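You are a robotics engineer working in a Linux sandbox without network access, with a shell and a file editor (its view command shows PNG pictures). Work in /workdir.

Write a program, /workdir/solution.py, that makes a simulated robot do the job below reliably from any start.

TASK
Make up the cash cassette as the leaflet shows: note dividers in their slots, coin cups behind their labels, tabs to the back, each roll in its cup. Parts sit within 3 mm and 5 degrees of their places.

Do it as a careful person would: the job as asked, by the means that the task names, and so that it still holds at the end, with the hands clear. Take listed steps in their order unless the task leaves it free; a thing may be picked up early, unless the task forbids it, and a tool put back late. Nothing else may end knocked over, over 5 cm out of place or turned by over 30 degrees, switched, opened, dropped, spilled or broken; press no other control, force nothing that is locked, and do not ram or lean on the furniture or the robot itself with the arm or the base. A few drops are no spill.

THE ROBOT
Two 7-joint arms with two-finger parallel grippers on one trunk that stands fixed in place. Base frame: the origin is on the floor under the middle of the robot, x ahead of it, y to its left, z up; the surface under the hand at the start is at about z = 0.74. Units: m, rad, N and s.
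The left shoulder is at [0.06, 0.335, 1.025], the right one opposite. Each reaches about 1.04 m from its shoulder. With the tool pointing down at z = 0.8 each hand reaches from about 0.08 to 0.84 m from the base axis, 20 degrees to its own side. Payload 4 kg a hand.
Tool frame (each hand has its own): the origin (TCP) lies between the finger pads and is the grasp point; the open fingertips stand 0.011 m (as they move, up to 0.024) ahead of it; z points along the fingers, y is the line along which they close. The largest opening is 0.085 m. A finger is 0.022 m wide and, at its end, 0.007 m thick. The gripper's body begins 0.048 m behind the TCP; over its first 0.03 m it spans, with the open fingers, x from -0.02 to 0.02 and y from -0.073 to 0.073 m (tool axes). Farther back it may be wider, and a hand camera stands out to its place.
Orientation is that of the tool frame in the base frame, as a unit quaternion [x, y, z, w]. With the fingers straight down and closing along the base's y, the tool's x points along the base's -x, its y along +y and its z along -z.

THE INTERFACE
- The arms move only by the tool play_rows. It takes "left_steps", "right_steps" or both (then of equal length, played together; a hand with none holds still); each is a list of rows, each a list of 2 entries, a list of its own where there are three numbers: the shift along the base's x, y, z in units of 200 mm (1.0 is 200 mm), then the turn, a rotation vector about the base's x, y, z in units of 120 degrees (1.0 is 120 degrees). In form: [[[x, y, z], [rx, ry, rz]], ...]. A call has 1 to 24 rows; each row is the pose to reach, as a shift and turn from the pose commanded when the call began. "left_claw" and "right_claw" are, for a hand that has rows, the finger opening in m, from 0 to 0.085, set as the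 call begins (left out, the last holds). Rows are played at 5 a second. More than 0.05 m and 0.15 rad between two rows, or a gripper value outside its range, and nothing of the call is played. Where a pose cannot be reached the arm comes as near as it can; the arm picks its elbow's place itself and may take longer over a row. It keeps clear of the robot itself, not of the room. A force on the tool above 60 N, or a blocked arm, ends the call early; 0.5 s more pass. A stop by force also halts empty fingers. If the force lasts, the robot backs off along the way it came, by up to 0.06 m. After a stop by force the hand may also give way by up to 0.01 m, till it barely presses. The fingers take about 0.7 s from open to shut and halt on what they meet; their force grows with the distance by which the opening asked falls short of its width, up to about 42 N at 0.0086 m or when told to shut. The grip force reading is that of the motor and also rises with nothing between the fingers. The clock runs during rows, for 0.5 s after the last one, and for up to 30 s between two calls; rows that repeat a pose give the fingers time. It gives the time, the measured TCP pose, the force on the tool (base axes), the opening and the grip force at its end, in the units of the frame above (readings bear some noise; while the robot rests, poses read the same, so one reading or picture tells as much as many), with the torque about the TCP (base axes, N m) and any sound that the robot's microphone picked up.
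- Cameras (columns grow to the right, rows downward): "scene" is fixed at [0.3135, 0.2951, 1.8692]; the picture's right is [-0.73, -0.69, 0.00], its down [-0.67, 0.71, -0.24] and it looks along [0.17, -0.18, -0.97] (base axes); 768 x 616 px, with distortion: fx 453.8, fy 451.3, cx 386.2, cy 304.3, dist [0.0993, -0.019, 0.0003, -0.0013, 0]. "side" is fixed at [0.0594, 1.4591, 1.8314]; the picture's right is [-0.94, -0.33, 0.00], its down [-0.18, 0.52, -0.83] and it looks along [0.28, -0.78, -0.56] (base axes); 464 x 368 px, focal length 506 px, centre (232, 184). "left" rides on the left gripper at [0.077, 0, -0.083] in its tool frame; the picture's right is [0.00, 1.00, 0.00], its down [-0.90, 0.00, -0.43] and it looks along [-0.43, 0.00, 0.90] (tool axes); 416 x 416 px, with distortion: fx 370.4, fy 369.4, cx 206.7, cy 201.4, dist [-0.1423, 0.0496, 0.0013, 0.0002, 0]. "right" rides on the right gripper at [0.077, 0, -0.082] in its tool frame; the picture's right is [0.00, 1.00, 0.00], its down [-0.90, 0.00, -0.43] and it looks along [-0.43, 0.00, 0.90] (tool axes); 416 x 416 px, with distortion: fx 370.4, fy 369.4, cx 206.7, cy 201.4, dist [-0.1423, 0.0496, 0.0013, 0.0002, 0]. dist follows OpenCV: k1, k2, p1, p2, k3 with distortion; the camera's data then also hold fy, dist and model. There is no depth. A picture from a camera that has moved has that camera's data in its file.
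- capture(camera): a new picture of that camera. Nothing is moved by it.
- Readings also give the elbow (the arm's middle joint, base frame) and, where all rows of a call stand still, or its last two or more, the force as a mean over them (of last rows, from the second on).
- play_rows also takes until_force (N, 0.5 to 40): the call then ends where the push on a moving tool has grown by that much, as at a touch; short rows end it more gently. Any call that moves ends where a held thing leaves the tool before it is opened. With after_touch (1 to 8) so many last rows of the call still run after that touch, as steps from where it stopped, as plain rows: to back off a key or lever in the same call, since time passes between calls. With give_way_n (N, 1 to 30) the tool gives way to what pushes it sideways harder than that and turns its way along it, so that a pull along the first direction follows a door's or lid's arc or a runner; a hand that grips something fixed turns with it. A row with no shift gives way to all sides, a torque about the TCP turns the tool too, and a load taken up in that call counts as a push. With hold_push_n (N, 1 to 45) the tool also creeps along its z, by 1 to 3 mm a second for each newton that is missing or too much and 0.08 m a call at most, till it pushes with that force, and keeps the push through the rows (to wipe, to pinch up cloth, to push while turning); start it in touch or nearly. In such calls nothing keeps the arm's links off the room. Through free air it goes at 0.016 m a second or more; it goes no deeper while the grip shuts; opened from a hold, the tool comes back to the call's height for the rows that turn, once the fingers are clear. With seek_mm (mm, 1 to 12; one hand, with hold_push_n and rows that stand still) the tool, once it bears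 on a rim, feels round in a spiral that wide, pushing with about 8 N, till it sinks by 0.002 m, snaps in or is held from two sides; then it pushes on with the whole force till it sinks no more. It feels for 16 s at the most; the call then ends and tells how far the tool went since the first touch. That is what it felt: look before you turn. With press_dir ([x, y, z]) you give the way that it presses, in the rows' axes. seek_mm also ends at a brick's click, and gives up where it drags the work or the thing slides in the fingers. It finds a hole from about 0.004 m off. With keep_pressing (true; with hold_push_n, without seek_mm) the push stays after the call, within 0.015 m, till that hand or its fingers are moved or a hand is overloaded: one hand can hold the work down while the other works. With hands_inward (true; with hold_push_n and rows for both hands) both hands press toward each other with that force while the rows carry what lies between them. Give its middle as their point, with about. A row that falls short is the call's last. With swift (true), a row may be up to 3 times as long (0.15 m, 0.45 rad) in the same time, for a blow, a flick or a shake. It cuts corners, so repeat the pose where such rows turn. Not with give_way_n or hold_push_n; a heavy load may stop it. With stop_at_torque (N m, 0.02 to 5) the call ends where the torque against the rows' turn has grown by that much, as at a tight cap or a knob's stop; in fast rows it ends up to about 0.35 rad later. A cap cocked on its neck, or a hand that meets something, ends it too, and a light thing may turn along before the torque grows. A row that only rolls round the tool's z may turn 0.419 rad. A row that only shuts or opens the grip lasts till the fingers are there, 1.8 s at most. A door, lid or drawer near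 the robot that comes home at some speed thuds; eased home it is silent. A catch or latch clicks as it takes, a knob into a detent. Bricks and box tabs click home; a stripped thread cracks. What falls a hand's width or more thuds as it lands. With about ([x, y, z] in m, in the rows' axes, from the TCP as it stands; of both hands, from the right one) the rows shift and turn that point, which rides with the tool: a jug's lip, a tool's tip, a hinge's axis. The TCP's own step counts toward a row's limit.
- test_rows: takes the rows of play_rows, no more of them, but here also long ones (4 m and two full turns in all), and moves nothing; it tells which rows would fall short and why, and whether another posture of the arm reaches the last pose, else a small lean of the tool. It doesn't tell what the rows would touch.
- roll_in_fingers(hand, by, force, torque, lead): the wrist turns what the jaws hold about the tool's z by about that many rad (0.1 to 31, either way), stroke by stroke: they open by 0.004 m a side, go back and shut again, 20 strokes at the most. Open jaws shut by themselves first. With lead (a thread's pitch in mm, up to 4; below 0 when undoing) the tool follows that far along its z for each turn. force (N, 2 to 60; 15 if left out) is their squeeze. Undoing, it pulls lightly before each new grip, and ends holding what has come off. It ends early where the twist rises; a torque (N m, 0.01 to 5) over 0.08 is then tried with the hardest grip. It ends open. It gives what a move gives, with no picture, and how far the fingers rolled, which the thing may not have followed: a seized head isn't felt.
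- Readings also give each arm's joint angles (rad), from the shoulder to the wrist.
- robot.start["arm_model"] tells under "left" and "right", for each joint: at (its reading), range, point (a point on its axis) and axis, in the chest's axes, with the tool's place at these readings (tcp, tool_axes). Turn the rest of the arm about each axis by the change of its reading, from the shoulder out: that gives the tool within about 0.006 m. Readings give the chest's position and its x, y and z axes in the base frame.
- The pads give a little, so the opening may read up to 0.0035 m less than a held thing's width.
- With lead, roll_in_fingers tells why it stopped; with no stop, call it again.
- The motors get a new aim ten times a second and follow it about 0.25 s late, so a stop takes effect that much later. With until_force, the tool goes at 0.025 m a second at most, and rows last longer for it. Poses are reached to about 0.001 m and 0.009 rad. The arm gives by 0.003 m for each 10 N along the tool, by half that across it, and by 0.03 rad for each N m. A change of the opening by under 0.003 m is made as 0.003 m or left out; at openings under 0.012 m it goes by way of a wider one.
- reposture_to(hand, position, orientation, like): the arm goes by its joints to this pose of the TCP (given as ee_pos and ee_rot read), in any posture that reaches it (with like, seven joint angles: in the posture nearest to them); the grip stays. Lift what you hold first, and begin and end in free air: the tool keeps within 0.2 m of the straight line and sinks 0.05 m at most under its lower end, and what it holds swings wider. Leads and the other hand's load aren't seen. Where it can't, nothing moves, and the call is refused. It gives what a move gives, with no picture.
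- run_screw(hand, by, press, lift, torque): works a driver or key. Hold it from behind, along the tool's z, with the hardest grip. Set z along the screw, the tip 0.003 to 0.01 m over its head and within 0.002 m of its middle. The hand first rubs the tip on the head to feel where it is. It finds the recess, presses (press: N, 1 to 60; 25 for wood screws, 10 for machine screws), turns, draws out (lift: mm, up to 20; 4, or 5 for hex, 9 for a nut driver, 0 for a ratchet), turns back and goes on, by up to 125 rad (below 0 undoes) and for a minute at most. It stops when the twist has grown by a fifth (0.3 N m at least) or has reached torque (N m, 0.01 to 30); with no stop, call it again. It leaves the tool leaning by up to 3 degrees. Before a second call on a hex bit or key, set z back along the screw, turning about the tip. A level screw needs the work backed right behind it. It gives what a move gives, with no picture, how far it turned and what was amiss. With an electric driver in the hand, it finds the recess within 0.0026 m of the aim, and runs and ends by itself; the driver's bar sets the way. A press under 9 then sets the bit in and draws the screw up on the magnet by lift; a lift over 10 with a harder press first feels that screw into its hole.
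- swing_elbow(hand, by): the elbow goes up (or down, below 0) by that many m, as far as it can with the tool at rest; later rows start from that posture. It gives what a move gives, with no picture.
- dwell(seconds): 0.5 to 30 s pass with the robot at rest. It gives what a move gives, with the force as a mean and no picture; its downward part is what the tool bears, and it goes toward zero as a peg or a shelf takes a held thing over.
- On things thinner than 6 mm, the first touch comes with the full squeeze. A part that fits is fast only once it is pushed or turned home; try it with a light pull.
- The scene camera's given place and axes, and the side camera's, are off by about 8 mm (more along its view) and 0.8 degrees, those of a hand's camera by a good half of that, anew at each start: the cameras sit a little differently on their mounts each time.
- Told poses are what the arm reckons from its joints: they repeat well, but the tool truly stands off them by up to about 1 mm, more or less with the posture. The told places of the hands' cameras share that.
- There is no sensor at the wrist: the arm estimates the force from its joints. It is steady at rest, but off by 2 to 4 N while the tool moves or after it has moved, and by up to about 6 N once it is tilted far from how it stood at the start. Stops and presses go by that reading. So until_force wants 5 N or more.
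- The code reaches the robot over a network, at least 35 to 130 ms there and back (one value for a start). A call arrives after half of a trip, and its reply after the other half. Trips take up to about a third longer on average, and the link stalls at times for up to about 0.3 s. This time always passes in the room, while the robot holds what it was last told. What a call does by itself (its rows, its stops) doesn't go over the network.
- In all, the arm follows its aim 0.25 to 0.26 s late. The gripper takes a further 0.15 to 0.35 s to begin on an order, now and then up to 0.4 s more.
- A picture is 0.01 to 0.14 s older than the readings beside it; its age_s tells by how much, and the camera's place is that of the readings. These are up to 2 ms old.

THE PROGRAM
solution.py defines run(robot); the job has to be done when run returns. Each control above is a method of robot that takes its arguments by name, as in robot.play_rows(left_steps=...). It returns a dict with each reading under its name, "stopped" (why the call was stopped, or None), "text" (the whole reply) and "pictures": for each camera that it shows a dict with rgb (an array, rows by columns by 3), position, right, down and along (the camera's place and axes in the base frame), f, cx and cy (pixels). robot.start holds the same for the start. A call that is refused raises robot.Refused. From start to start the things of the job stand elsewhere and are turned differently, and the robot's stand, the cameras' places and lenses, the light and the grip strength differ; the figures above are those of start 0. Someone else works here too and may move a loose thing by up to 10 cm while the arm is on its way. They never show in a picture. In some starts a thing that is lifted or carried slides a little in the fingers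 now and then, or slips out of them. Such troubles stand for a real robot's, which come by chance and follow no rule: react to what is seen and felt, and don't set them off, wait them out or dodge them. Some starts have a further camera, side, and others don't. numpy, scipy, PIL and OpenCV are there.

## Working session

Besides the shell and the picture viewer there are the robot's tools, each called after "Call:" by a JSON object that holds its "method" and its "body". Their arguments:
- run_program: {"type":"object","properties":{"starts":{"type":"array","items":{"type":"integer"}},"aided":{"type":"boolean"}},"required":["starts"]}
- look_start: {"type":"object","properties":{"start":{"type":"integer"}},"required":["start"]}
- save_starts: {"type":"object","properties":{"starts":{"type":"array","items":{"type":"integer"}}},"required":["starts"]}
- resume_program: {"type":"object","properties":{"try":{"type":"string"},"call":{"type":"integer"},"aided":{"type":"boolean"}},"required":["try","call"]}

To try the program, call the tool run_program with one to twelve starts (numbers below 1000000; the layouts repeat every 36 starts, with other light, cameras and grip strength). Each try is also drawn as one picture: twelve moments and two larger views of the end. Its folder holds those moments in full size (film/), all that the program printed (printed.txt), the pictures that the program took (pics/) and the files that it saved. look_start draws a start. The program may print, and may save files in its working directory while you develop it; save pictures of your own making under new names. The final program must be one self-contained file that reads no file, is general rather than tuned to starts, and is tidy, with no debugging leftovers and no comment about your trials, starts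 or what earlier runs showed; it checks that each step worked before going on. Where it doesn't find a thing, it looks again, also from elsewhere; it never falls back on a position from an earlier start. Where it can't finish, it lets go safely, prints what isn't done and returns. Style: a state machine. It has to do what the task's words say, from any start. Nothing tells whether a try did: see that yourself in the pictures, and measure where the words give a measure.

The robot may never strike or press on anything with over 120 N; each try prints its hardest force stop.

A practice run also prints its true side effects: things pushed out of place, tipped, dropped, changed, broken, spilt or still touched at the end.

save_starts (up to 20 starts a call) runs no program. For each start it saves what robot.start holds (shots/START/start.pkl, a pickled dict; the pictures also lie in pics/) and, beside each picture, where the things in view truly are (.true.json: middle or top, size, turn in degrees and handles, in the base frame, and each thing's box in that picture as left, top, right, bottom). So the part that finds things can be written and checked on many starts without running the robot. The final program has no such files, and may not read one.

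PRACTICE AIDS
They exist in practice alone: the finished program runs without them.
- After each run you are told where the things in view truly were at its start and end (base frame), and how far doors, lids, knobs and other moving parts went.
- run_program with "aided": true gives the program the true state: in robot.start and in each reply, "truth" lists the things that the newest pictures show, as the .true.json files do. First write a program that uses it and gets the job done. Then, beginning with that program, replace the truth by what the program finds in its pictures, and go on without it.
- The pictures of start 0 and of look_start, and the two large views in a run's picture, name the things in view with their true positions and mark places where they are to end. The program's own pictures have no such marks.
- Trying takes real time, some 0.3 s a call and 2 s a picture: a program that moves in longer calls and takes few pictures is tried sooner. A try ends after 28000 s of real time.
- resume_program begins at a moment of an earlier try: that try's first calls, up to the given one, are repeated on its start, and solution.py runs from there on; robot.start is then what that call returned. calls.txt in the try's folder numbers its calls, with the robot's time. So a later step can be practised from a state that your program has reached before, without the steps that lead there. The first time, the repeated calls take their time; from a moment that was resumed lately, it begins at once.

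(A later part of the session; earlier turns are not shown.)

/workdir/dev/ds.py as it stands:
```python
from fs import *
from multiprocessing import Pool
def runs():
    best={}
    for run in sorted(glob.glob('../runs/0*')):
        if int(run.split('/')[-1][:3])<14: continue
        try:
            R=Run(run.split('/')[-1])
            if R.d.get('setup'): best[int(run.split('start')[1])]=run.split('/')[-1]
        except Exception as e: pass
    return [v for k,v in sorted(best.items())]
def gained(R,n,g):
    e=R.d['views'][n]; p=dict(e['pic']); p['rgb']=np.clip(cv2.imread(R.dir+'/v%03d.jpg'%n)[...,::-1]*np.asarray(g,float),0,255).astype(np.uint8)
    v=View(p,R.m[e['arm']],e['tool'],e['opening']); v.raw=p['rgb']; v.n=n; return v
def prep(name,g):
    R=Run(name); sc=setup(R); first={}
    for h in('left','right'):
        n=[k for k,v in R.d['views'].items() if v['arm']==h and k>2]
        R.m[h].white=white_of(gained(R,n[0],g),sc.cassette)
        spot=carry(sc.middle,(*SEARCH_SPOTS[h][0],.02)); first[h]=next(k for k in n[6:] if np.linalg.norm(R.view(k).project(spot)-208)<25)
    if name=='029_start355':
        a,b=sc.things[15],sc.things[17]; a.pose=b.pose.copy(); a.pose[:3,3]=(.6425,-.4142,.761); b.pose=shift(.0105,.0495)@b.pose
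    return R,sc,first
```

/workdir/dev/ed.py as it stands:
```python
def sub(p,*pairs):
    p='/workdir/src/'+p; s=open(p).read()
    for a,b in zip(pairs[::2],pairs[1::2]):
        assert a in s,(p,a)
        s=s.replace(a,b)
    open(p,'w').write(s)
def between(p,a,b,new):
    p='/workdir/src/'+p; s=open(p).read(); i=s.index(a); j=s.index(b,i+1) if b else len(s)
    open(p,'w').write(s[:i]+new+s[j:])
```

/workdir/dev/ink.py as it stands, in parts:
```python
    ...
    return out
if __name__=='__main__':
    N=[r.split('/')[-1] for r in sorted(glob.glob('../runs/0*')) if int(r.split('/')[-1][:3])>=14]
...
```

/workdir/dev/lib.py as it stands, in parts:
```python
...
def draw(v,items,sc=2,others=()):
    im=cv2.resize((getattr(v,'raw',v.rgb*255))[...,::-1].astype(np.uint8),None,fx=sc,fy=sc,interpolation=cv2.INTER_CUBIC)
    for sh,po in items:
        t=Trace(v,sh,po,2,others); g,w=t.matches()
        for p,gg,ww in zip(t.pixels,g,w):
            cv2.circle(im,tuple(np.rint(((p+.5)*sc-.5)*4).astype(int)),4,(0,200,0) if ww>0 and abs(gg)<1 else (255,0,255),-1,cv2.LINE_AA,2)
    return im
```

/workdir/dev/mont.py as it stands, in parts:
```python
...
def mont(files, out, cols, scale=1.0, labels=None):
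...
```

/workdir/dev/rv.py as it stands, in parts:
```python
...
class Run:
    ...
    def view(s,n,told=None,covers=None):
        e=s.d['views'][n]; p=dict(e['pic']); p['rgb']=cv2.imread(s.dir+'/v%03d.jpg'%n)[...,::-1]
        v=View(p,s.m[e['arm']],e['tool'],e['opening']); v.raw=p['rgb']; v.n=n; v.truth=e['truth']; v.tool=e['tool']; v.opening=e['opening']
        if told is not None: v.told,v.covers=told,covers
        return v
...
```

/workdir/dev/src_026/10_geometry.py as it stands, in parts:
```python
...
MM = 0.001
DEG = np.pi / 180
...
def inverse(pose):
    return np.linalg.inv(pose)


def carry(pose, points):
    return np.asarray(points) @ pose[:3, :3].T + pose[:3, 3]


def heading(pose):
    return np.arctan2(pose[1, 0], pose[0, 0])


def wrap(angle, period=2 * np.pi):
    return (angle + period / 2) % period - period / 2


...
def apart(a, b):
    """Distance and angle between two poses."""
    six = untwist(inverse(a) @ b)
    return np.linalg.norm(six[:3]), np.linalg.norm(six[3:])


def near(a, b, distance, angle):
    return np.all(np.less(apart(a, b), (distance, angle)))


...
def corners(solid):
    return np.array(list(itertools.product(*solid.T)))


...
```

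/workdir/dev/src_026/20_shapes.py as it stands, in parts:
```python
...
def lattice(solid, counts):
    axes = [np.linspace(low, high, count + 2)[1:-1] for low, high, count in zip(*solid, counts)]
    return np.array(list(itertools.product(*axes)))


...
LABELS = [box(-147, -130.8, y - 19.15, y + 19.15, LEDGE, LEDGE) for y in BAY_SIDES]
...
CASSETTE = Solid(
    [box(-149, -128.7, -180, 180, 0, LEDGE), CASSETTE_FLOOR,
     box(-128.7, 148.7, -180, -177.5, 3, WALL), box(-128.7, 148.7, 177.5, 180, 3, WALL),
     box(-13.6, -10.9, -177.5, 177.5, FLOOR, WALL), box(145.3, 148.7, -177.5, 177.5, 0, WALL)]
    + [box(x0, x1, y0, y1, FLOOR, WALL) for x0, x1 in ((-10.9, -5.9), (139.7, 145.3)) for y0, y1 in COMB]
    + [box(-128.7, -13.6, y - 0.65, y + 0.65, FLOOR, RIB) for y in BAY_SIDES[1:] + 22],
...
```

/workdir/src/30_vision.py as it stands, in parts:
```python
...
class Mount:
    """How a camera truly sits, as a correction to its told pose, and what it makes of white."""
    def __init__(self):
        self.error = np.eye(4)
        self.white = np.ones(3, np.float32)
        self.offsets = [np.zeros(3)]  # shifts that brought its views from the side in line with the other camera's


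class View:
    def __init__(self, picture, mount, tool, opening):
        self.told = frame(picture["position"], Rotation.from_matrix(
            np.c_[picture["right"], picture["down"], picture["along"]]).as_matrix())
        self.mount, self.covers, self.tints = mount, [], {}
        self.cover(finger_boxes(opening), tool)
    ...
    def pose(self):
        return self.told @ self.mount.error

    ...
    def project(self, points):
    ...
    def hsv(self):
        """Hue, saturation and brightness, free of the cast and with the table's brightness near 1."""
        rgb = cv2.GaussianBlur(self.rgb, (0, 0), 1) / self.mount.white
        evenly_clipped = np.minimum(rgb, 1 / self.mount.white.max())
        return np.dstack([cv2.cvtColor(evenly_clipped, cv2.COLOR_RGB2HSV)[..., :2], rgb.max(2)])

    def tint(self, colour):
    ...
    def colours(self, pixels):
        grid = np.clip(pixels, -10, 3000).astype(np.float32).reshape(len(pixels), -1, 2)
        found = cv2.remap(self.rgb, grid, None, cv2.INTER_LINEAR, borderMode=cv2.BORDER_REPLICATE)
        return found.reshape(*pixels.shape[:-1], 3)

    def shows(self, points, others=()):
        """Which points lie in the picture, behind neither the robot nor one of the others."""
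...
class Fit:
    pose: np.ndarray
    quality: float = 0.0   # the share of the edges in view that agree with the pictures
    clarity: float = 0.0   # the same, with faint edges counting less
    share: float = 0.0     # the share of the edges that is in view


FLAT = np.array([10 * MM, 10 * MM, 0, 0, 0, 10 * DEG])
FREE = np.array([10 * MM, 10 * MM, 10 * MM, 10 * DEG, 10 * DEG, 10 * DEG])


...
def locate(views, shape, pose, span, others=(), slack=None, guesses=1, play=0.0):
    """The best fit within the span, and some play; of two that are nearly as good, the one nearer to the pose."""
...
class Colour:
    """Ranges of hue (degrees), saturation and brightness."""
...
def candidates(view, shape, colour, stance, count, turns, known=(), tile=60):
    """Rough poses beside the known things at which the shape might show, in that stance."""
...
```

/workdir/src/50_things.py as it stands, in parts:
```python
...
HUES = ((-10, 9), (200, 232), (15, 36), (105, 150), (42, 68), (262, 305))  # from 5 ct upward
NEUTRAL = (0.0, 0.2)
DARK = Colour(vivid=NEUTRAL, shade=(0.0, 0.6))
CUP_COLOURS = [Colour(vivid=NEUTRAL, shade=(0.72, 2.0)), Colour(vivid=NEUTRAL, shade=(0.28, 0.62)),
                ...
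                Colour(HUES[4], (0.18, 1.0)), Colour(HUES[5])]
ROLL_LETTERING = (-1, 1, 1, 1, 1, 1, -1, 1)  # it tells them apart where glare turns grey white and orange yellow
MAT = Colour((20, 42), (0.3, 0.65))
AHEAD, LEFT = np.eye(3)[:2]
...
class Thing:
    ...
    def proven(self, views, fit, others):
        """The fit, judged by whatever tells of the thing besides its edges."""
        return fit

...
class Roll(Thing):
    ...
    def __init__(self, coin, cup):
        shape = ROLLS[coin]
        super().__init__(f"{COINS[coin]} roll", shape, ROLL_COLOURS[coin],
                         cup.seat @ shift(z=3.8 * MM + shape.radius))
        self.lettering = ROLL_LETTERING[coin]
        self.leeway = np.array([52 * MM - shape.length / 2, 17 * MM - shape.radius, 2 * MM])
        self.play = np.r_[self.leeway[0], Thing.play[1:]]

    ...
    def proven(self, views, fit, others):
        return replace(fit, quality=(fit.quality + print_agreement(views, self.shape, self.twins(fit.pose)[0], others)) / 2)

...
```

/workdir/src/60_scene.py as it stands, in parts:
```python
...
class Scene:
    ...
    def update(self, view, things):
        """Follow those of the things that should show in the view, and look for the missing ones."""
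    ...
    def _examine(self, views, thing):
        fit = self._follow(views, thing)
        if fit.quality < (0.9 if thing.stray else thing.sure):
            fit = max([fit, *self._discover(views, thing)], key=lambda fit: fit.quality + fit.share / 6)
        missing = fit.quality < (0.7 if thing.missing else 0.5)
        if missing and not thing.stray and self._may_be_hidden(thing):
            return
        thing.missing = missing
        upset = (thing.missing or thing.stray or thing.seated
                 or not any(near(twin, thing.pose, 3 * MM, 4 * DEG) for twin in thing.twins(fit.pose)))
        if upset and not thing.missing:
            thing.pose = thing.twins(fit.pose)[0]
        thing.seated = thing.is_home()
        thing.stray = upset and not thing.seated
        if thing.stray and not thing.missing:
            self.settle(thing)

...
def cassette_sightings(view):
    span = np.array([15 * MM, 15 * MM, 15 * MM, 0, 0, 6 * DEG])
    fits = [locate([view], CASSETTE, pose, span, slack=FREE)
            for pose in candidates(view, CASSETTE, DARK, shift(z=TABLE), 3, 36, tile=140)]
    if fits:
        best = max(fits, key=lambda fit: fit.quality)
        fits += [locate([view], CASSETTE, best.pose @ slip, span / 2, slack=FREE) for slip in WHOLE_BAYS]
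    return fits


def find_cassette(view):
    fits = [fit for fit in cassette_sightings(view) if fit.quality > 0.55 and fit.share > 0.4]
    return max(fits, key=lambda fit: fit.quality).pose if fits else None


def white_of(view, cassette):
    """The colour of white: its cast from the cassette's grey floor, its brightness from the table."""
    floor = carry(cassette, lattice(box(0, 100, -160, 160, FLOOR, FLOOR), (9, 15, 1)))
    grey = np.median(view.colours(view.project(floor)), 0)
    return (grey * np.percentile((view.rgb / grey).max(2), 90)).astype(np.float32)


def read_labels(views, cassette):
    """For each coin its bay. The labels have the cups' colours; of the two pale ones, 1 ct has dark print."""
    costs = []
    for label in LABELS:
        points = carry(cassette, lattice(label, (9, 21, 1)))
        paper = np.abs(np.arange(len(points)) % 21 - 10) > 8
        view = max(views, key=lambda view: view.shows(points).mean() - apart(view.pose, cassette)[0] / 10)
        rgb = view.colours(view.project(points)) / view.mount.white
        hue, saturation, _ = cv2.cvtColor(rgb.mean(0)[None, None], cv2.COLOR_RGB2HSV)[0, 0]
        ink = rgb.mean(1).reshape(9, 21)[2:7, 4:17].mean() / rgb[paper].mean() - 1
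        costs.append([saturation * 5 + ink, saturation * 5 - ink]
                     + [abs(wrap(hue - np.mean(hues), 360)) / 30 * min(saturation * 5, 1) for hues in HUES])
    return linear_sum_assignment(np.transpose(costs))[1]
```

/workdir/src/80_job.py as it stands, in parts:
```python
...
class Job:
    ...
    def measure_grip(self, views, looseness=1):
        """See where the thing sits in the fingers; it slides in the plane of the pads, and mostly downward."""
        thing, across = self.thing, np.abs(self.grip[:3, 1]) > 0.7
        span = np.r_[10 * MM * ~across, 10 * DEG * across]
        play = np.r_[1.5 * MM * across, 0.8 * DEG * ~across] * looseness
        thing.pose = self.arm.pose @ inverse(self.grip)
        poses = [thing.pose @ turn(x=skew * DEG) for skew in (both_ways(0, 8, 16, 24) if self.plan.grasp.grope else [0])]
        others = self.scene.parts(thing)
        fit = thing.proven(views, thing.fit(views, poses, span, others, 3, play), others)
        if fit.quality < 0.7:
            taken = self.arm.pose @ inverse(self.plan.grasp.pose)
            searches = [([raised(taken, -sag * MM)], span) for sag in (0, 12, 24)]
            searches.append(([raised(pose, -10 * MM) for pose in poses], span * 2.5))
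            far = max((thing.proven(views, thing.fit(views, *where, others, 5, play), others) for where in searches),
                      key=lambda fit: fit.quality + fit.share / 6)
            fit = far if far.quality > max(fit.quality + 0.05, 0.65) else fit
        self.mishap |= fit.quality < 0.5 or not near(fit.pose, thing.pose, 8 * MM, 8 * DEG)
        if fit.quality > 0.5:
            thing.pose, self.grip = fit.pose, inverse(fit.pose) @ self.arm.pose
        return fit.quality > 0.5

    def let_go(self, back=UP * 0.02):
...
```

View /workdir/view/a.png

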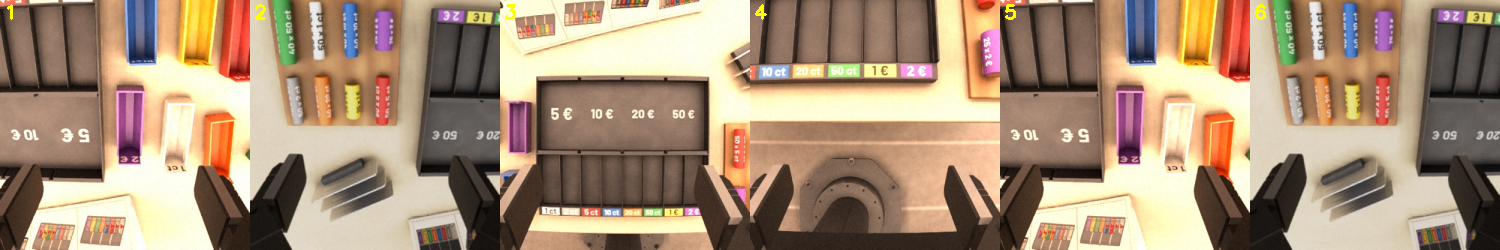

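```bash
cd /workdir/dev; cat > t.py <<'EOF'
from fs import *
R=Run('033_start1022'); ims=[];L=[]
for n in sorted(R.d['views']):
    v=R.view(n); print(n,R.d['views'][n]['arm'],v.told[:3,3])
    if n>2:
        items=[]
        if v.told[2,3]>1.18:
            F=cassette_sightings(v)
            for f in F: print('   q%.2f s%.2f'%(f.quality,f.share),f.pose[:3,3],heading(f.pose)/DEG)
            items=[(CASSETTE,max(F,key=lambda f:f.quality).pose)]
        ims.append(draw(v,items,1)); L.append(str(n))
mont(ims,'/workdir/view/a.png',7,.5,L)
EOF
OMP_NUM_THREADS=1 python3 t.py; grep -A32 '^1 EURO ROLL' ../runs/033_start1036/log.txt | tail -20| cut -c1-110
```

```text
1 left [0.42 0.21 1.07]
2 right [ 0.4  -0.26  1.1 ]
3 left [ 0.58 -0.    1.22]
   q0.54 s0.74 [0.39 0.05 0.74] 179.71370676160666
   q0.26 s0.74 [0.38 0.02 0.73] 168.52934537330452
   q0.23 s0.59 [0.46 0.24 0.72] 88.61111181298645
   q0.58 s0.75 [0.39 0.01 0.74] 179.64313914082817
   q0.51 s0.67 [0.39 0.09 0.74] 179.47165664195302
   q0.53 s0.73 [ 0.39 -0.04  0.74] 179.54878525184043
   q0.49 s0.59 [0.39 0.14 0.74] 179.6660149695909
   q0.53 s0.68 [ 0.39 -0.08  0.74] 179.73519462206545
   q0.47 s0.48 [0.39 0.18 0.73] 179.7088752842059
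   q0.52 s0.60 [ 0.39 -0.13  0.74] 179.84198473679862
   q0.44 s0.40 [0.39 0.23 0.74] -179.75588988128536
4 left [0.49 0.01 1.01]
5 left [ 0.56 -0.1   1.  ]
6 left [ 0.42 -0.22  1.01]
7 left [0.43 0.02 0.98]
8 left [ 0.3  -0.1   1.02]
9 left [0.5  0.15 1.22]
   q0.50 s0.81 [0.38 0.05 0.74] 179.62540325006344
   q0.32 s0.85 [0.37 0.22 0.72] -177.5782776826541
   q0.30 s0.87 [0.48 0.22 0.73] 0.2457343181584728
   q0.58 s0.71 [0.38 0.   0.74] 179.57128218941642
   q0.43 s0.90 [0.38 0.09 0.74] 179.6650420668177
   q0.63 s0.59 [ 0.38 -0.04  0.74] 179.63293445567868
   q0.42 s0.91 [0.38 0.14 0.73] 179.89200954351443
   q0.56 s0.50 [ 0.38 -0.09  0.73] 179.75845220626
   q0.35 s0.92 [0.38 0.18 0.74] 179.66415612587934
   q0.54 s0.39 [ 0.38 -0.13  0.73] 179.70862884649648
   q0.31 s0.89 [0.38 0.22 0.73] -179.8529278156001
10 left [0.5  0.01 1.01]
11 left [ 0.57 -0.1   0.99]
12 left [ 0.44 -0.22  1.01]
13 left [0.44 0.02 0.98]
14 left [ 0.32 -0.1   1.02]
15 left [ 0.5  -0.15  1.22]
   q0.61 s0.67 [0.38 0.01 0.74] 179.85480435093388
   q0.25 s0.74 [0.38 0.   0.75] 89.55498599669446
   q0.25 s0.67 [0.38 0.02 0.73] 167.31203837021795
   q0.49 s0.77 [ 0.38 -0.04  0.74] 179.76527143014985
   q0.64 s0.58 [0.38 0.05 0.74] 179.9485610157954
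   q0.49 s0.88 [ 0.38 -0.08  0.73] 179.76816382007036
   q0.57 s0.49 [0.38 0.09 0.74] -179.99766289582004
   q0.38 s0.88 [ 0.38 -0.13  0.74] 179.6132550847469
   q0.52 s0.37 [0.38 0.14 0.73] 179.8765474359287
   q0.35 s0.87 [ 0.38 -0.17  0.74] 179.35814704602922
   q0.61 s0.26 [0.38 0.19 0.73] -179.2877838436306
16 left [0.5  0.1  1.01]
17 left [ 0.57 -0.01  0.99]
18 left [ 0.44 -0.13  1.01]
19 left [0.44 0.11 0.98]
20 left [ 0.32 -0.01  1.02]
21 left [ 0.66 -0.    1.22]
   q0.56 s0.73 [0.39 0.01 0.74] 179.74737503594113
   q0.49 s0.68 [0.38 0.01 0.73] 179.21994756686075
   q0.19 s0.72 [ 0.84 -0.11  0.72] -85.63708823179157
   q0.53 s0.70 [ 0.39 -0.04  0.74] 179.79056347365363
   q0.52 s0.68 [0.39 0.05 0.74] 179.6660156206876
   q0.50 s0.61 [ 0.39 -0.08  0.74] 179.85892941520746
   q0.50 s0.59 [0.39 0.09 0.74] 179.41362142482956
   q0.50 s0.52 [ 0.39 -0.13  0.74] 179.88818131389507
   q0.48 s0.49 [0.39 0.14 0.73] 179.64500423367926
   q0.55 s0.41 [ 0.39 -0.17  0.74] -179.92652898342453
   q0.56 s0.39 [0.39 0.18 0.74] 179.52516456120483
22 left [0.51 0.06 1.01]
23 left [ 0.58 -0.05  0.99]
24 left [ 0.45 -0.17  1.01]
25 left [0.45 0.07 0.98]
26 left [ 0.33 -0.05  1.02]
   fit v159 q0.61 s0.62 tint0.50 d [-0.7  0.3  8.8  0.   3.8  0.3] 
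   anchor v160 q0.93 s0.18 [ 0.  -0.1 -0.3 -0.1 -0.1  0.1]
   anchor v161 q1.00 s0.05 [-0.1 -0.3 -0.1  0.  -0.   0.3]
   fit v161 q0.80 s0.63 tint0.50 d [ 0.2 -0.5  0.5  0.   1.1  0.1] 
   fit v161 q0.83 s0.66 tint0.50 d [-1.1 -0.3  0.3  0.   1.5  0.5] 
   fit v161 q0.81 s0.66 tint0.50 d [-1.  -0.3 12.3  0.   1.5  0.5] 
   fit v161 q0.40 s0.63 tint0.97 d [-7.5  1.4  8.9 -0.  -3.6  0.9] 
   fit v161 q0.60 s0.52 tint0.98 d [-23.7  -0.6 -14.   -0.   26.1  -0. ] 
   anchor v162 q0.82 s0.26 [ 0.3 -0.2 -0.   0.  -0.2  0.1]
   anchor v163 q1.00 s0.05 [ 0.1 -0.1 -0.  -0.  -0.   0.3]
   fit v163 q0.80 s0.64 tint1.00 d [ 0.4 -0.4  0.2  0.   1.1  0.5] 
   fit v163 q0.84 s0.63 tint1.00 d [-0.8  0.1 -0.1  0.   1.6  0. ] 
   fit v163 q0.82 s0.63 tint1.00 d [-0.6  0.1 12.6  0.  -0.1  0.1] 
   fit v163 q0.41 s0.72 tint0.97 d [-8.1 -1.8  6.6  0.  -2.8 -0.7] 
   fit v163 q0.76 s0.64 tint1.00 d [ 0.5 -0.2 10.2 -0.   1.1 -0.5] 
   anchor v164 q0.81 s0.26 [ 0.1 -0.1 -0.   0.  -0.2  0.1]
   anchor v165 q1.00 s0.05 [-0.  -0.3  0.  -0.  -0.   0.3]
   fit v165 q0.76 s0.63 tint1.00 d [ 0.5 -0.4  0.6  0.   0.8  0.1] 
   fit v165 q0.77 s0.63 tint1.00 d [-0.8 -0.1  0.3  0.   1.3  0.1] 
   fit v165 q0.82 s0.64 tint1.00 d [-0.8 -0.2 12.2  0.   1.4  0.6] 
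```

View /workdir/view/a.png

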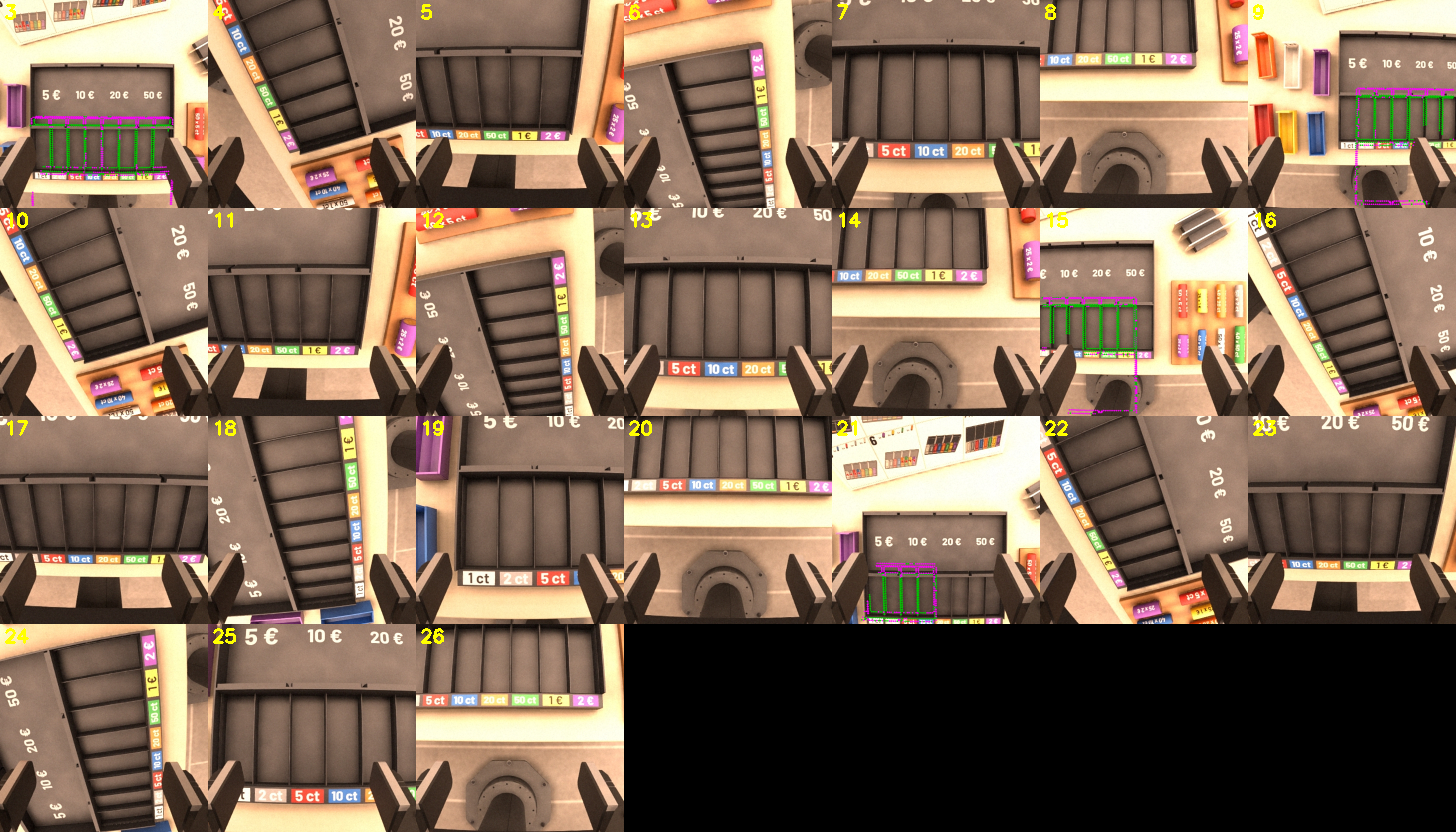

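```bash
cd /workdir/dev; grep -n 'DARK' ../src/*; cat > ct.py <<'EOF'
from ds import *
G={'plain':(1,1,1),'warm':(1.35,1.05,.88),'cold':(.85,1,1.2),'green':(.9,1.12,.9),'bright':(1.25,1.25,1.25),'dark':(.65,.65,.65)}
def job(a):
    name,k=a; R=Run(name); cas=R.d['setup']['middle']; out=[]
    for h in('left','right'):
        n=[n for n,v in R.d['views'].items() if v['arm']==h and n>2][0]
        R.m[h]=Mount(); v=gained(R,n,G[k]); F=cassette_sightings(v)
        good=[f.quality for f in F if near(f.pose,cas,.025,.1)]; bad=[f.quality for f in F if not near(f.pose,cas,.025,.1) and f.share>.4]
        out.append((name,k,h,max(good,default=0),max(bad,default=0),[near(f.pose,cas,.025,.1) for f in F].index(True) if good else -1))
    return out
if __name__=='__main__':
    N=runs()[::int(sys.argv[2])]
    with Pool(2) as P:
      for k in sys.argv[1].split(','):
        O=sum(P.map(job,[(n,k) for n in N]),[]); a=np.array([o[3:] for o in O])
        print(k,len(O),'good',np.percentile(a[:,0],(0,5,50)),'bad',np.percentile(a[:,1],(50,100)),'rank',np.bincount(a[:,2].astype(int)+1),[o[0]+o[2][0] for o in O if o[3]<o[4]][:8],flush=True)
EOF
time OMP_NUM_THREADS=1 timeout 570 python3 ct.py plain,warm,bright 4
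```

```text
../src/50_things.py:8:DARK = Colour(vivid=NEUTRAL, shade=(0.0, 0.6))
../src/60_scene.py:255:                view, loaded_rack(self.racked.values()), DARK, shift(z=TABLE) @ HALF_TURN, 5, 18,
../src/60_scene.py:267:            for pose in candidates(view, CASSETTE, DARK, shift(z=TABLE), 3, 36, tile=140)]
plain 56 good [0.75 0.76 0.81] bad [0.7  0.81] rank [ 0 56] []
warm 56 good [0. 0. 0.] bad [0.57 0.76] rank [52  2  0  0  0  0  1  0  0  0  1] ['018_start2l', '018_start2r', '014_start24l', '014_start24r', '014_start28l', '014_start28r', '015_start37l', '015_start37r']
bright 56 good [0.48 0.77 0.81] bad [0.71 0.83] rank [ 0 56] ['033_start1036r']
real	6m55.686s
user	11m8.117s
sys	0m55.966s
```

```bash
cd /workdir/dev; cat > e.py <<'EOF'
from ed import *
sub('50_things.py','''DARK = Colour(vivid=NEUTRAL, shade=(0.0, 0.6))
''','''DARK = Colour(vivid=NEUTRAL, shade=(0.0, 0.6))
DARK_IN_ANY_CAST = Colour(vivid=(0.0, 0.6), shade=(0.0, 0.65))
''')
sub('60_scene.py','candidates(view, CASSETTE, DARK, shift','candidates(view, CASSETTE, DARK_IN_ANY_CAST, shift')
EOF
python3 e.py; sed -i 's/good=\[f.quality for/good=[f.quality+f.share\/6 for/; s/bad=\[f.quality for/bad=[f.quality+f.share\/6 for/; s/,.rank.,/,"margin",np.percentile(a[:,0]-a[:,1],(0,5,50)),"rank",/' ct.py; (OMP_NUM_THREADS=1 python3 ct.py warm,dark,cold,bright,plain 4 > ct.txt 2>&1 &); sleep 570; cat ct.txt
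```

```text
warm 56 good [0.9  0.92 0.96] bad [0.84 0.93] margin [0.08 0.09 0.12] rank [ 0 56] []
dark 56 good [0.85 0.9  0.94] bad [0.81 0.93] margin [0.1  0.11 0.13] rank [ 0 55  1] []
cold 56 good [0.9  0.92 0.96] bad [0.84 0.93] margin [0.08 0.1  0.13] rank [ 0 56] []
```

```bash
cd /workdir/dev; grep -n 'share / 6' ../src/*; cat > e.py <<'EOF'
from ed import *
sub('30_vision.py','''    share: float = 0.0     # the share of the edges that is in view
''','''    share: float = 0.0     # the share of the edges that is in view

    def merit(self):
        """For comparing fits that lie far apart: where little shows, it agrees more easily."""
        return self.quality + self.share / 6
''')
sub('60_scene.py','key=lambda fit: fit.quality + fit.share / 6)','key=Fit.merit)',
'''        best = max(fits, key=lambda fit: fit.quality)
        fits += [locate([view], CASSETTE, best.pose''','''        best = max(fits, key=Fit.merit)
        fits += [locate([view], CASSETTE, best.pose''',
'''    return max(fits, key=lambda fit: fit.quality).pose if fits else None''','''    return max(fits, key=Fit.merit).pose if fits else None''')
sub('80_job.py','''        fit = thing.proven(views, thing.fit(views, poses, span, others, 3, play), others)
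        if fit.quality < 0.7:''','''        outline = thing.fit(views, poses, span, others, 3, play)
        fit = thing.proven(views, outline, others)
        if fit.quality < 0.7:''',
'''                      key=lambda fit: fit.quality + fit.share / 6)''','''                      key=Fit.merit)''',
'''        self.mishap |= fit.quality < 0.5 or not near(fit.pose, thing.pose, 8 * MM, 8 * DEG)
        if fit.quality > 0.5:
            thing.pose, self.grip = fit.pose, inverse(fit.pose) @ self.arm.pose
        return fit.quality > 0.5
''','''        seen = fit.quality > 0.5 or (outline.quality > 0.65 and near(outline.pose, thing.pose, 3 * MM, 3 * DEG))
        self.mishap |= not (seen and near(fit.pose, thing.pose, 8 * MM, 8 * DEG))
        if seen:
            thing.pose, self.grip = fit.pose, inverse(fit.pose) @ self.arm.pose
        return seen
''')
EOF
while pgrep -f ct.py >/dev/null; do sleep 5; done; cat ct.txt | tail -2; python3 e.py
cat > lt.py <<'EOF'
from ct import *
G['warmbright']=(1.5,1.17,.98); G['coldbright']=(1,1.15,1.35)
def job(name):
    R=Run(name); cas=R.d['setup']['middle']; out=[]
    for k,g in G.items():
        for h in('left','right'):
            ns=[n for n,v in R.d['views'].items() if v['arm']==h and n>2]
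            V=[gained(R,n,g) for n in ns[:6]]; R.m[h].white=white_of(V[0],cas); b=read_labels(V,cas)
            if list(b)!=list(range(8)): out.append((name,k,h,list(map(int,b))))
    return out
if __name__=='__main__':
    with Pool(2) as P: O=sum(P.map(job,runs()),[])
    for k in G:
        o=[x for x in O if x[1]==k]; print(k,len(o),o[:3])
EOF
time OMP_NUM_THREADS=1 timeout 400 python3 lt.py
```

```text
../src/60_scene.py:162:            fit = max([fit, *self._discover(views, thing)], key=lambda fit: fit.quality + fit.share / 6)
../src/80_job.py:185:                      key=lambda fit: fit.quality + fit.share / 6)
bright 56 good [0.91 0.92 0.97] bad [0.85 0.94] margin [0.08 0.09 0.12] rank [ 0 56] []
plain 56 good [0.9  0.91 0.96] bad [0.84 0.93] margin [0.09 0.1  0.13] rank [ 0 56] []
plain 0 []
warm 51 [('018_start2', 'warm', 'right', [0, 1, 2, 3, 6, 5, 4, 7]), ('018_start9', 'warm', 'right', [0, 1, 2, 3, 6, 5, 4, 7]), ('018_start25', 'warm', 'left', [0, 1, 2, 3, 6, 5, 4, 7])]
cold 1 [('033_start1036', 'cold', 'right', [0, 1, 7, 3, 4, 5, 6, 2])]
green 0 []
bright 6 [('019_start227', 'bright', 'left', [0, 1, 2, 3, 6, 5, 4, 7]), ('026_start281', 'bright', 'left', [0, 1, 2, 3, 6, 5, 4, 7]), ('026_start297', 'bright', 'left', [0, 1, 2, 3, 6, 5, 4, 7])]
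dark 0 []
warmbright 81 [('018_start2', 'warmbright', 'right', [0, 1, 2, 3, 6, 5, 4, 7]), ('018_start9', 'warmbright', 'right', [0, 1, 2, 3, 6, 5, 4, 7]), ('014_start17', 'warmbright', 'right', [0, 1, 2, 3, 6, 5, 4, 7])]
coldbright 1 [('033_start1036', 'coldbright', 'right', [0, 1, 7, 5, 4, 3, 6, 2])]
real	0m57.116s
user	1m38.145s
sys	0m8.588s
```

```bash
cd /workdir/dev; cat > e.py <<'EOF'
from ed import *
sub('30_vision.py','''        self.offsets = [np.zeros(3)]  # shifts that brought its views from the side in line with the other camera's
''','''        self.offsets = [np.zeros(3)]  # shifts that brought its views from the side in line with the other camera's

    def hsv(self, rgb):
        """Hue, saturation and brightness, free of the cast and with the table's brightness near 1."""
        rgb = rgb / self.white
        evenly_clipped = np.minimum(rgb, 1 / self.white.max())
        return np.dstack([cv2.cvtColor(evenly_clipped, cv2.COLOR_RGB2HSV)[..., :2], rgb.max(2)])
''','''        """Hue, saturation and brightness, free of the cast and with the table's brightness near 1."""
        rgb = cv2.GaussianBlur(self.rgb, (0, 0), 1) / self.mount.white
        evenly_clipped = np.minimum(rgb, 1 / self.mount.white.max())
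        return np.dstack([cv2.cvtColor(evenly_clipped, cv2.COLOR_RGB2HSV)[..., :2], rgb.max(2)])
''','''        return self.mount.hsv(cv2.GaussianBlur(self.rgb, (0, 0), 1))
''')
sub('60_scene.py','''        rgb = view.colours(view.project(points)) / view.mount.white
        hue, saturation, _ = cv2.cvtColor(rgb.mean(0)[None, None], cv2.COLOR_RGB2HSV)[0, 0]
''','''        rgb = view.colours(view.project(points))
        hue, saturation, _ = view.mount.hsv(rgb.mean(0)[None, None])[0, 0]
''','''[abs(wrap(hue - np.mean(hues), 360)) / 30 * min(saturation * 5, 1) for hues in HUES])''','''[(wrap(hue - np.mean(hues), 360) / 45) ** 2 * min(saturation * 5, 1) for hues in HUES])''')
EOF
python3 e.py; time OMP_NUM_THREADS=1 timeout 400 python3 lt.py
```

```text
plain 0 []
warm 9 [('014_start26', 'warm', 'right', [0, 5, 2, 3, 4, 1, 6, 7]), ('016_start45', 'warm', 'left', [0, 5, 2, 3, 4, 1, 6, 7]), ('015_start66', 'warm', 'left', [0, 5, 2, 3, 4, 1, 6, 7])]
cold 1 [('033_start1036', 'cold', 'right', [0, 5, 2, 3, 4, 1, 6, 7])]
green 1 [('026_start297', 'green', 'left', [0, 1, 2, 3, 6, 5, 4, 7])]
bright 4 [('021_start120', 'bright', 'left', [0, 1, 2, 3, 6, 5, 4, 7]), ('026_start297', 'bright', 'left', [0, 1, 2, 3, 6, 5, 4, 7]), ('033_start1036', 'bright', 'right', [4, 5, 0, 3, 2, 1, 6, 7])]
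dark 0 []
warmbright 56 [('014_start17', 'warmbright', 'left', [0, 5, 2, 3, 4, 1, 6, 7]), ('018_start25', 'warmbright', 'left', [0, 5, 2, 3, 4, 1, 6, 7]), ('014_start26', 'warmbright', 'right', [0, 5, 2, 3, 4, 1, 6, 7])]
coldbright 4 [('033_start30', 'coldbright', 'left', [0, 1, 2, 3, 6, 5, 4, 7]), ('015_start66', 'coldbright', 'left', [0, 1, 2, 3, 6, 5, 4, 7]), ('021_start112', 'coldbright', 'right', [0, 1, 2, 3, 6, 5, 4, 7])]
real	0m47.494s
user	1m23.347s
sys	0m6.801s
```

```bash
cd /workdir/dev; cat > e.py <<'EOF'
from ed import *
sub('30_vision.py','''
    def hsv(self, rgb):
        """Hue, saturation and brightness, free of the cast and with the table's brightness near 1."""
        rgb = rgb / self.white
        evenly_clipped = np.minimum(rgb, 1 / self.white.max())
        return np.dstack([cv2.cvtColor(evenly_clipped, cv2.COLOR_RGB2HSV)[..., :2], rgb.max(2)])
''','','''        return self.mount.hsv(cv2.GaussianBlur(self.rgb, (0, 0), 1))
''','''        """Hue, saturation and brightness, free of the cast and with the table's brightness near 1."""
        rgb = cv2.GaussianBlur(self.rgb, (0, 0), 1) / self.mount.white
        evenly_clipped = np.minimum(rgb, 1 / self.mount.white.max())
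        return np.dstack([cv2.cvtColor(evenly_clipped, cv2.COLOR_RGB2HSV)[..., :2], rgb.max(2)])
''')
sub('50_things.py','''ROLL_LETTERING = (-1, 1, 1, 1, 1, 1, -1, 1)  # it tells them apart where glare turns grey white and orange yellow
''','','''NEUTRAL = (0.0, 0.2)
''','''LETTERING = (-1, 1, 1, 1, 1, 1, -1, 1)  # dark or bright: it decides where glare turns grey white and orange yellow
NEUTRAL = (0.0, 0.2)
''','ROLL_LETTERING[coin]','LETTERING[coin]')
between('60_scene.py','def read_labels',None,'''def read_labels(views, cassette):
    """For each coin its bay. The labels have the colours and the lettering of the rolls."""
    costs = []
    for label in LABELS:
        points = carry(cassette, lattice(label, (9, 21, 1)))
        view = max(views, key=lambda view: view.shows(points).mean() - apart(view.pose, cassette)[0] / 10)
        rgb = view.colours(view.project(points)).reshape(9, 21, 3) / view.mount.white
        paper = rgb[:, [0, 1, -2, -1]].mean((0, 1))
        hue, saturation, _ = cv2.cvtColor(paper[None, None], cv2.COLOR_RGB2HSV)[0, 0]
        ink = rgb[2:7, 4:17].mean() / paper.mean() - 1
        unlike = [saturation * 5] * 2 + [(wrap(hue - np.mean(hues), 360) / 60) ** 2 for hues in HUES]
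        costs.append(unlike - np.multiply(LETTERING, np.clip(ink * 10, -1, 1)))
    return linear_sum_assignment(np.transpose(costs))[1]
''')
EOF
python3 e.py; time OMP_NUM_THREADS=1 timeout 400 python3 lt.py
```

```text
plain 0 []
warm 0 []
cold 0 []
green 0 []
bright 0 []
dark 0 []
warmbright 0 []
coldbright 0 []
real	0m44.729s
user	1m21.521s
sys	0m5.231s
```

```bash
cd /workdir/dev; cat > gt.py <<'EOF'
from ds import *
G={'plain':1,'warm':(1.25,1.02,.88),'cold':(.88,1,1.17),'green':(.92,1.1,.92),'pink':(1.08,.9,1.08),'bright':1.15,'dark':.7}
def job(a):
    name,k=a; g=G[k]
    try: R,sc,first=prep(name,g)
    except StopIteration: return name,k,['noview']
    ref={t.name:t.pose for t in sc.things}; out=[]
    for t in sc.things[3:]: t.pose=None; t.missing=True
    sc.mat=[]
    for h,things in (('right',sc.things[11:]),('left',sc.things[3:11])):
        v=gained(R,first[h],g); sc.update(v,things)
        for t in things:
            if ref[t.name] is None: continue
            if t.missing:
                if v.shows(carry(ref[t.name],corners(t.shape.bounds))).all(): out.append('-'+t.name)
            else:
                e=np.linalg.norm(t.pose[:3,3]-ref[t.name][:3,3])/MM
                if e>8: out.append('WRONG %s %.0f'%(t.name,e))
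    return name,k,out
if __name__=='__main__':
    from collections import Counter
    N=[n for n in runs() if n[:3]!='033'][::int(sys.argv[2])]
    with Pool(2) as P:
      for k in sys.argv[1].split(','):
        O=P.map(job,[(n,k) for n in N])
        print(k,len(N),dict(Counter(o for _,_,out in O for o in out if o[0]=='-')),[(n,o) for n,_,out in O for o in out if o[0]=='W'],flush=True)
EOF
(OMP_NUM_THREADS=1 python3 gt.py warm,cold,green,pink,dark 4 > gt.txt 2>&1 &); sleep 575; cat gt.txt
```

```text
warm 26 {'-1 ct cup': 4, '-20 ct roll': 3, '-5 ct cup': 2, '-2 ct cup': 1} []
cold 26 {'-1 ct cup': 4, '-5 ct cup': 3, '-20 ct roll': 1, '-1 ct roll': 2} []
green 26 {'-5 ct cup': 3, '-1 ct cup': 2, '-1 ct roll': 1} []
```

Call:
{"method": "save_starts", "body": {"starts": [1060,1061,1062,1063,1064,1065,1066,1067,1068,1069,1070,1071,1072,1073,1074,1075,1076,1077,1078,1079]}}

```text
shots/1060: start.pkl, pics/000_scene.true.json, pics/000_right.true.json, pics/000_left.true.json, pics/000_side.true.json
shots/1061: start.pkl, pics/000_scene.true.json, pics/000_right.true.json, pics/000_left.true.json, pics/000_side.true.json
shots/1062: start.pkl, pics/000_scene.true.json, pics/000_right.true.json, pics/000_left.true.json, pics/000_side.true.json
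shots/1063: start.pkl, pics/000_scene.true.json, pics/000_right.true.json, pics/000_left.true.json, pics/000_side.true.json
shots/1064: start.pkl, pics/000_scene.true.json, pics/000_right.true.json, pics/000_left.true.json, pics/000_side.true.json
shots/1065: start.pkl, pics/000_scene.true.json, pics/000_right.true.json, pics/000_left.true.json, pics/000_side.true.json
shots/1066: start.pkl, pics/000_scene.true.json, pics/000_right.true.json, pics/000_left.true.json, pics/000_side.true.json
shots/1067: start.pkl, pics/000_scene.true.json, pics/000_right.true.json, pics/000_left.true.json, pics/000_side.true.json
shots/1068: start.pkl, pics/000_scene.true.json, pics/000_right.true.json, pics/000_left.true.json, pics/000_side.true.json
shots/1069: start.pkl, pics/000_scene.true.json, pics/000_right.true.json, pics/000_left.true.json, pics/000_side.true.json
shots/1070: start.pkl, pics/000_scene.true.json, pics/000_right.true.json, pics/000_left.true.json, pics/000_side.true.json
shots/1071: start.pkl, pics/000_scene.true.json, pics/000_right.true.json, pics/000_left.true.json, pics/000_side.true.json
shots/1072: start.pkl, pics/000_scene.true.json, pics/000_right.true.json, pics/000_left.true.json, pics/000_side.true.json
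shots/1073: start.pkl, pics/000_scene.true.json, pics/000_right.true.json, pics/000_left.true.json, pics/000_side.true.json
shots/1074: start.pkl, pics/000_scene.true.json, pics/000_right.true.json, pics/000_left.true.json, pics/000_side.true.json
shots/1075: start.pkl, pics/000_scene.true.json, pics/000_right.true.json, pics/000_left.true.json, pics/000_side.true.json
shots/1076: start.pkl, pics/000_scene.true.json, pics/000_right.true.json, pics/000_left.true.json, pics/000_side.true.json
shots/1077: start.pkl, pics/000_scene.true.json, pics/000_right.true.json, pics/000_left.true.json, pics/000_side.true.json
shots/1078: start.pkl, pics/000_scene.true.json, pics/000_right.true.json, pics/000_left.true.json, pics/000_side.true.json
shots/1079: start.pkl, pics/000_scene.true.json, pics/000_right.true.json, pics/000_left.true.json, pics/000_side.true.json
```

```bash
cd /workdir/dev; cat gt.txt | tail -2; df -h /workdir | tail -1; du -sh ../shots ../runs
```

```text
pink 26 {'-1 ct roll': 1, '-1 ct cup': 2, '-5 ct cup': 2} []
dark 26 {'-1 ct cup': 2, '-5 ct cup': 2, '-1 ct roll': 1, '-2 ct cup': 1} []
/dev/vda        252G  8.9G   73G  11% /
497M	../shots
6.8G	../runs
```

Call:
{"method": "save_starts", "body": {"starts": [1080,1081,1082,1083,1084,1085,1086,1087,1088,1089,1090,1091,1092,1093,1094,1095,1096,1097,1098,1099]}}

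```text
shots/1080: start.pkl, pics/000_scene.true.json, pics/000_right.true.json, pics/000_left.true.json, pics/000_side.true.json
shots/1081: start.pkl, pics/000_scene.true.json, pics/000_right.true.json, pics/000_left.true.json, pics/000_side.true.json
shots/1082: start.pkl, pics/000_scene.true.json, pics/000_right.true.json, pics/000_left.true.json, pics/000_side.true.json
shots/1083: start.pkl, pics/000_scene.true.json, pics/000_right.true.json, pics/000_left.true.json, pics/000_side.true.json
shots/1084: start.pkl, pics/000_scene.true.json, pics/000_right.true.json, pics/000_left.true.json, pics/000_side.true.json
shots/1085: start.pkl, pics/000_scene.true.json, pics/000_right.true.json, pics/000_left.true.json, pics/000_side.true.json
shots/1086: start.pkl, pics/000_scene.true.json, pics/000_right.true.json, pics/000_left.true.json, pics/000_side.true.json
shots/1087: start.pkl, pics/000_scene.true.json, pics/000_right.true.json, pics/000_left.true.json, pics/000_side.true.json
shots/1088: start.pkl, pics/000_scene.true.json, pics/000_right.true.json, pics/000_left.true.json, pics/000_side.true.json
shots/1089: start.pkl, pics/000_scene.true.json, pics/000_right.true.json, pics/000_left.true.json, pics/000_side.true.json
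shots/1090: start.pkl, pics/000_scene.true.json, pics/000_right.true.json, pics/000_left.true.json, pics/000_side.true.json
shots/1091: start.pkl, pics/000_scene.true.json, pics/000_right.true.json, pics/000_left.true.json, pics/000_side.true.json
shots/1092: start.pkl, pics/000_scene.true.json, pics/000_right.true.json, pics/000_left.true.json, pics/000_side.true.json
shots/1093: start.pkl, pics/000_scene.true.json, pics/000_right.true.json, pics/000_left.true.json, pics/000_side.true.json
shots/1094: start.pkl, pics/000_scene.true.json, pics/000_right.true.json, pics/000_left.true.json, pics/000_side.true.json
shots/1095: start.pkl, pics/000_scene.true.json, pics/000_right.true.json, pics/000_left.true.json, pics/000_side.true.json
shots/1096: start.pkl, pics/000_scene.true.json, pics/000_right.true.json, pics/000_left.true.json, pics/000_side.true.json
shots/1097: start.pkl, pics/000_scene.true.json, pics/000_right.true.json, pics/000_left.true.json, pics/000_side.true.json
shots/1098: start.pkl, pics/000_scene.true.json, pics/000_right.true.json, pics/000_left.true.json, pics/000_side.true.json
shots/1099: start.pkl, pics/000_scene.true.json, pics/000_right.true.json, pics/000_left.true.json, pics/000_side.true.json
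```

Call:
{"method": "save_starts", "body": {"starts": [1100,1101,1102,1103,1104,1105,1106,1107,1108,1109,1110,1111,1112,1113,1114,1115,1116,1117,1118,1119]}}

```text
shots/1100: start.pkl, pics/000_scene.true.json, pics/000_right.true.json, pics/000_left.true.json, pics/000_side.true.json
shots/1101: start.pkl, pics/000_scene.true.json, pics/000_right.true.json, pics/000_left.true.json, pics/000_side.true.json
shots/1102: start.pkl, pics/000_scene.true.json, pics/000_right.true.json, pics/000_left.true.json, pics/000_side.true.json
shots/1103: start.pkl, pics/000_scene.true.json, pics/000_right.true.json, pics/000_left.true.json, pics/000_side.true.json
shots/1104: start.pkl, pics/000_scene.true.json, pics/000_right.true.json, pics/000_left.true.json, pics/000_side.true.json
shots/1105: start.pkl, pics/000_scene.true.json, pics/000_right.true.json, pics/000_left.true.json, pics/000_side.true.json
shots/1106: start.pkl, pics/000_scene.true.json, pics/000_right.true.json, pics/000_left.true.json, pics/000_side.true.json
shots/1107: start.pkl, pics/000_scene.true.json, pics/000_right.true.json, pics/000_left.true.json, pics/000_side.true.json
shots/1108: start.pkl, pics/000_scene.true.json, pics/000_right.true.json, pics/000_left.true.json, pics/000_side.true.json
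shots/1109: start.pkl, pics/000_scene.true.json, pics/000_right.true.json, pics/000_left.true.json, pics/000_side.true.json
shots/1110: start.pkl, pics/000_scene.true.json, pics/000_right.true.json, pics/000_left.true.json, pics/000_side.true.json
shots/1111: start.pkl, pics/000_scene.true.json, pics/000_right.true.json, pics/000_left.true.json, pics/000_side.true.json
shots/1112: start.pkl, pics/000_scene.true.json, pics/000_right.true.json, pics/000_left.true.json, pics/000_side.true.json
shots/1113: start.pkl, pics/000_scene.true.json, pics/000_right.true.json, pics/000_left.true.json, pics/000_side.true.json
shots/1114: start.pkl, pics/000_scene.true.json, pics/000_right.true.json, pics/000_left.true.json, pics/000_side.true.json
shots/1115: start.pkl, pics/000_scene.true.json, pics/000_right.true.json, pics/000_left.true.json, pics/000_side.true.json
shots/1116: start.pkl, pics/000_scene.true.json, pics/000_right.true.json, pics/000_left.true.json, pics/000_side.true.json
shots/1117: start.pkl, pics/000_scene.true.json, pics/000_right.true.json, pics/000_left.true.json, pics/000_side.true.json
shots/1118: start.pkl, pics/000_scene.true.json, pics/000_right.true.json, pics/000_left.true.json, pics/000_side.true.json
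shots/1119: start.pkl, pics/000_scene.true.json, pics/000_right.true.json, pics/000_left.true.json, pics/000_side.true.json
```

Call:
{"method": "save_starts", "body": {"starts": [1120,1121,1122,1123,1124,1125,1126,1127,1128,1129,1130,1131,1132,1133,1134,1135,1136,1137,1138,1139]}}

```text
shots/1120: start.pkl, pics/000_scene.true.json, pics/000_right.true.json, pics/000_left.true.json, pics/000_side.true.json
shots/1121: start.pkl, pics/000_scene.true.json, pics/000_right.true.json, pics/000_left.true.json, pics/000_side.true.json
shots/1122: start.pkl, pics/000_scene.true.json, pics/000_right.true.json, pics/000_left.true.json, pics/000_side.true.json
shots/1123: start.pkl, pics/000_scene.true.json, pics/000_right.true.json, pics/000_left.true.json, pics/000_side.true.json
shots/1124: start.pkl, pics/000_scene.true.json, pics/000_right.true.json, pics/000_left.true.json, pics/000_side.true.json
shots/1125: start.pkl, pics/000_scene.true.json, pics/000_right.true.json, pics/000_left.true.json, pics/000_side.true.json
shots/1126: start.pkl, pics/000_scene.true.json, pics/000_right.true.json, pics/000_left.true.json, pics/000_side.true.json
shots/1127: start.pkl, pics/000_scene.true.json, pics/000_right.true.json, pics/000_left.true.json, pics/000_side.true.json
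shots/1128: start.pkl, pics/000_scene.true.json, pics/000_right.true.json, pics/000_left.true.json, pics/000_side.true.json
shots/1129: start.pkl, pics/000_scene.true.json, pics/000_right.true.json, pics/000_left.true.json, pics/000_side.true.json
shots/1130: start.pkl, pics/000_scene.true.json, pics/000_right.true.json, pics/000_left.true.json, pics/000_side.true.json
shots/1131: start.pkl, pics/000_scene.true.json, pics/000_right.true.json, pics/000_left.true.json, pics/000_side.true.json
shots/1132: start.pkl, pics/000_scene.true.json, pics/000_right.true.json, pics/000_left.true.json, pics/000_side.true.json
shots/1133: start.pkl, pics/000_scene.true.json, pics/000_right.true.json, pics/000_left.true.json, pics/000_side.true.json
shots/1134: start.pkl, pics/000_scene.true.json, pics/000_right.true.json, pics/000_left.true.json, pics/000_side.true.json
shots/1135: start.pkl, pics/000_scene.true.json, pics/000_right.true.json, pics/000_left.true.json, pics/000_side.true.json
shots/1136: start.pkl, pics/000_scene.true.json, pics/000_right.true.json, pics/000_left.true.json, pics/000_side.true.json
shots/1137: start.pkl, pics/000_scene.true.json, pics/000_right.true.json, pics/000_left.true.json, pics/000_side.true.json
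shots/1138: start.pkl, pics/000_scene.true.json, pics/000_right.true.json, pics/000_left.true.json, pics/000_side.true.json
shots/1139: start.pkl, pics/000_scene.true.json, pics/000_right.true.json, pics/000_left.true.json, pics/000_side.true.json
```

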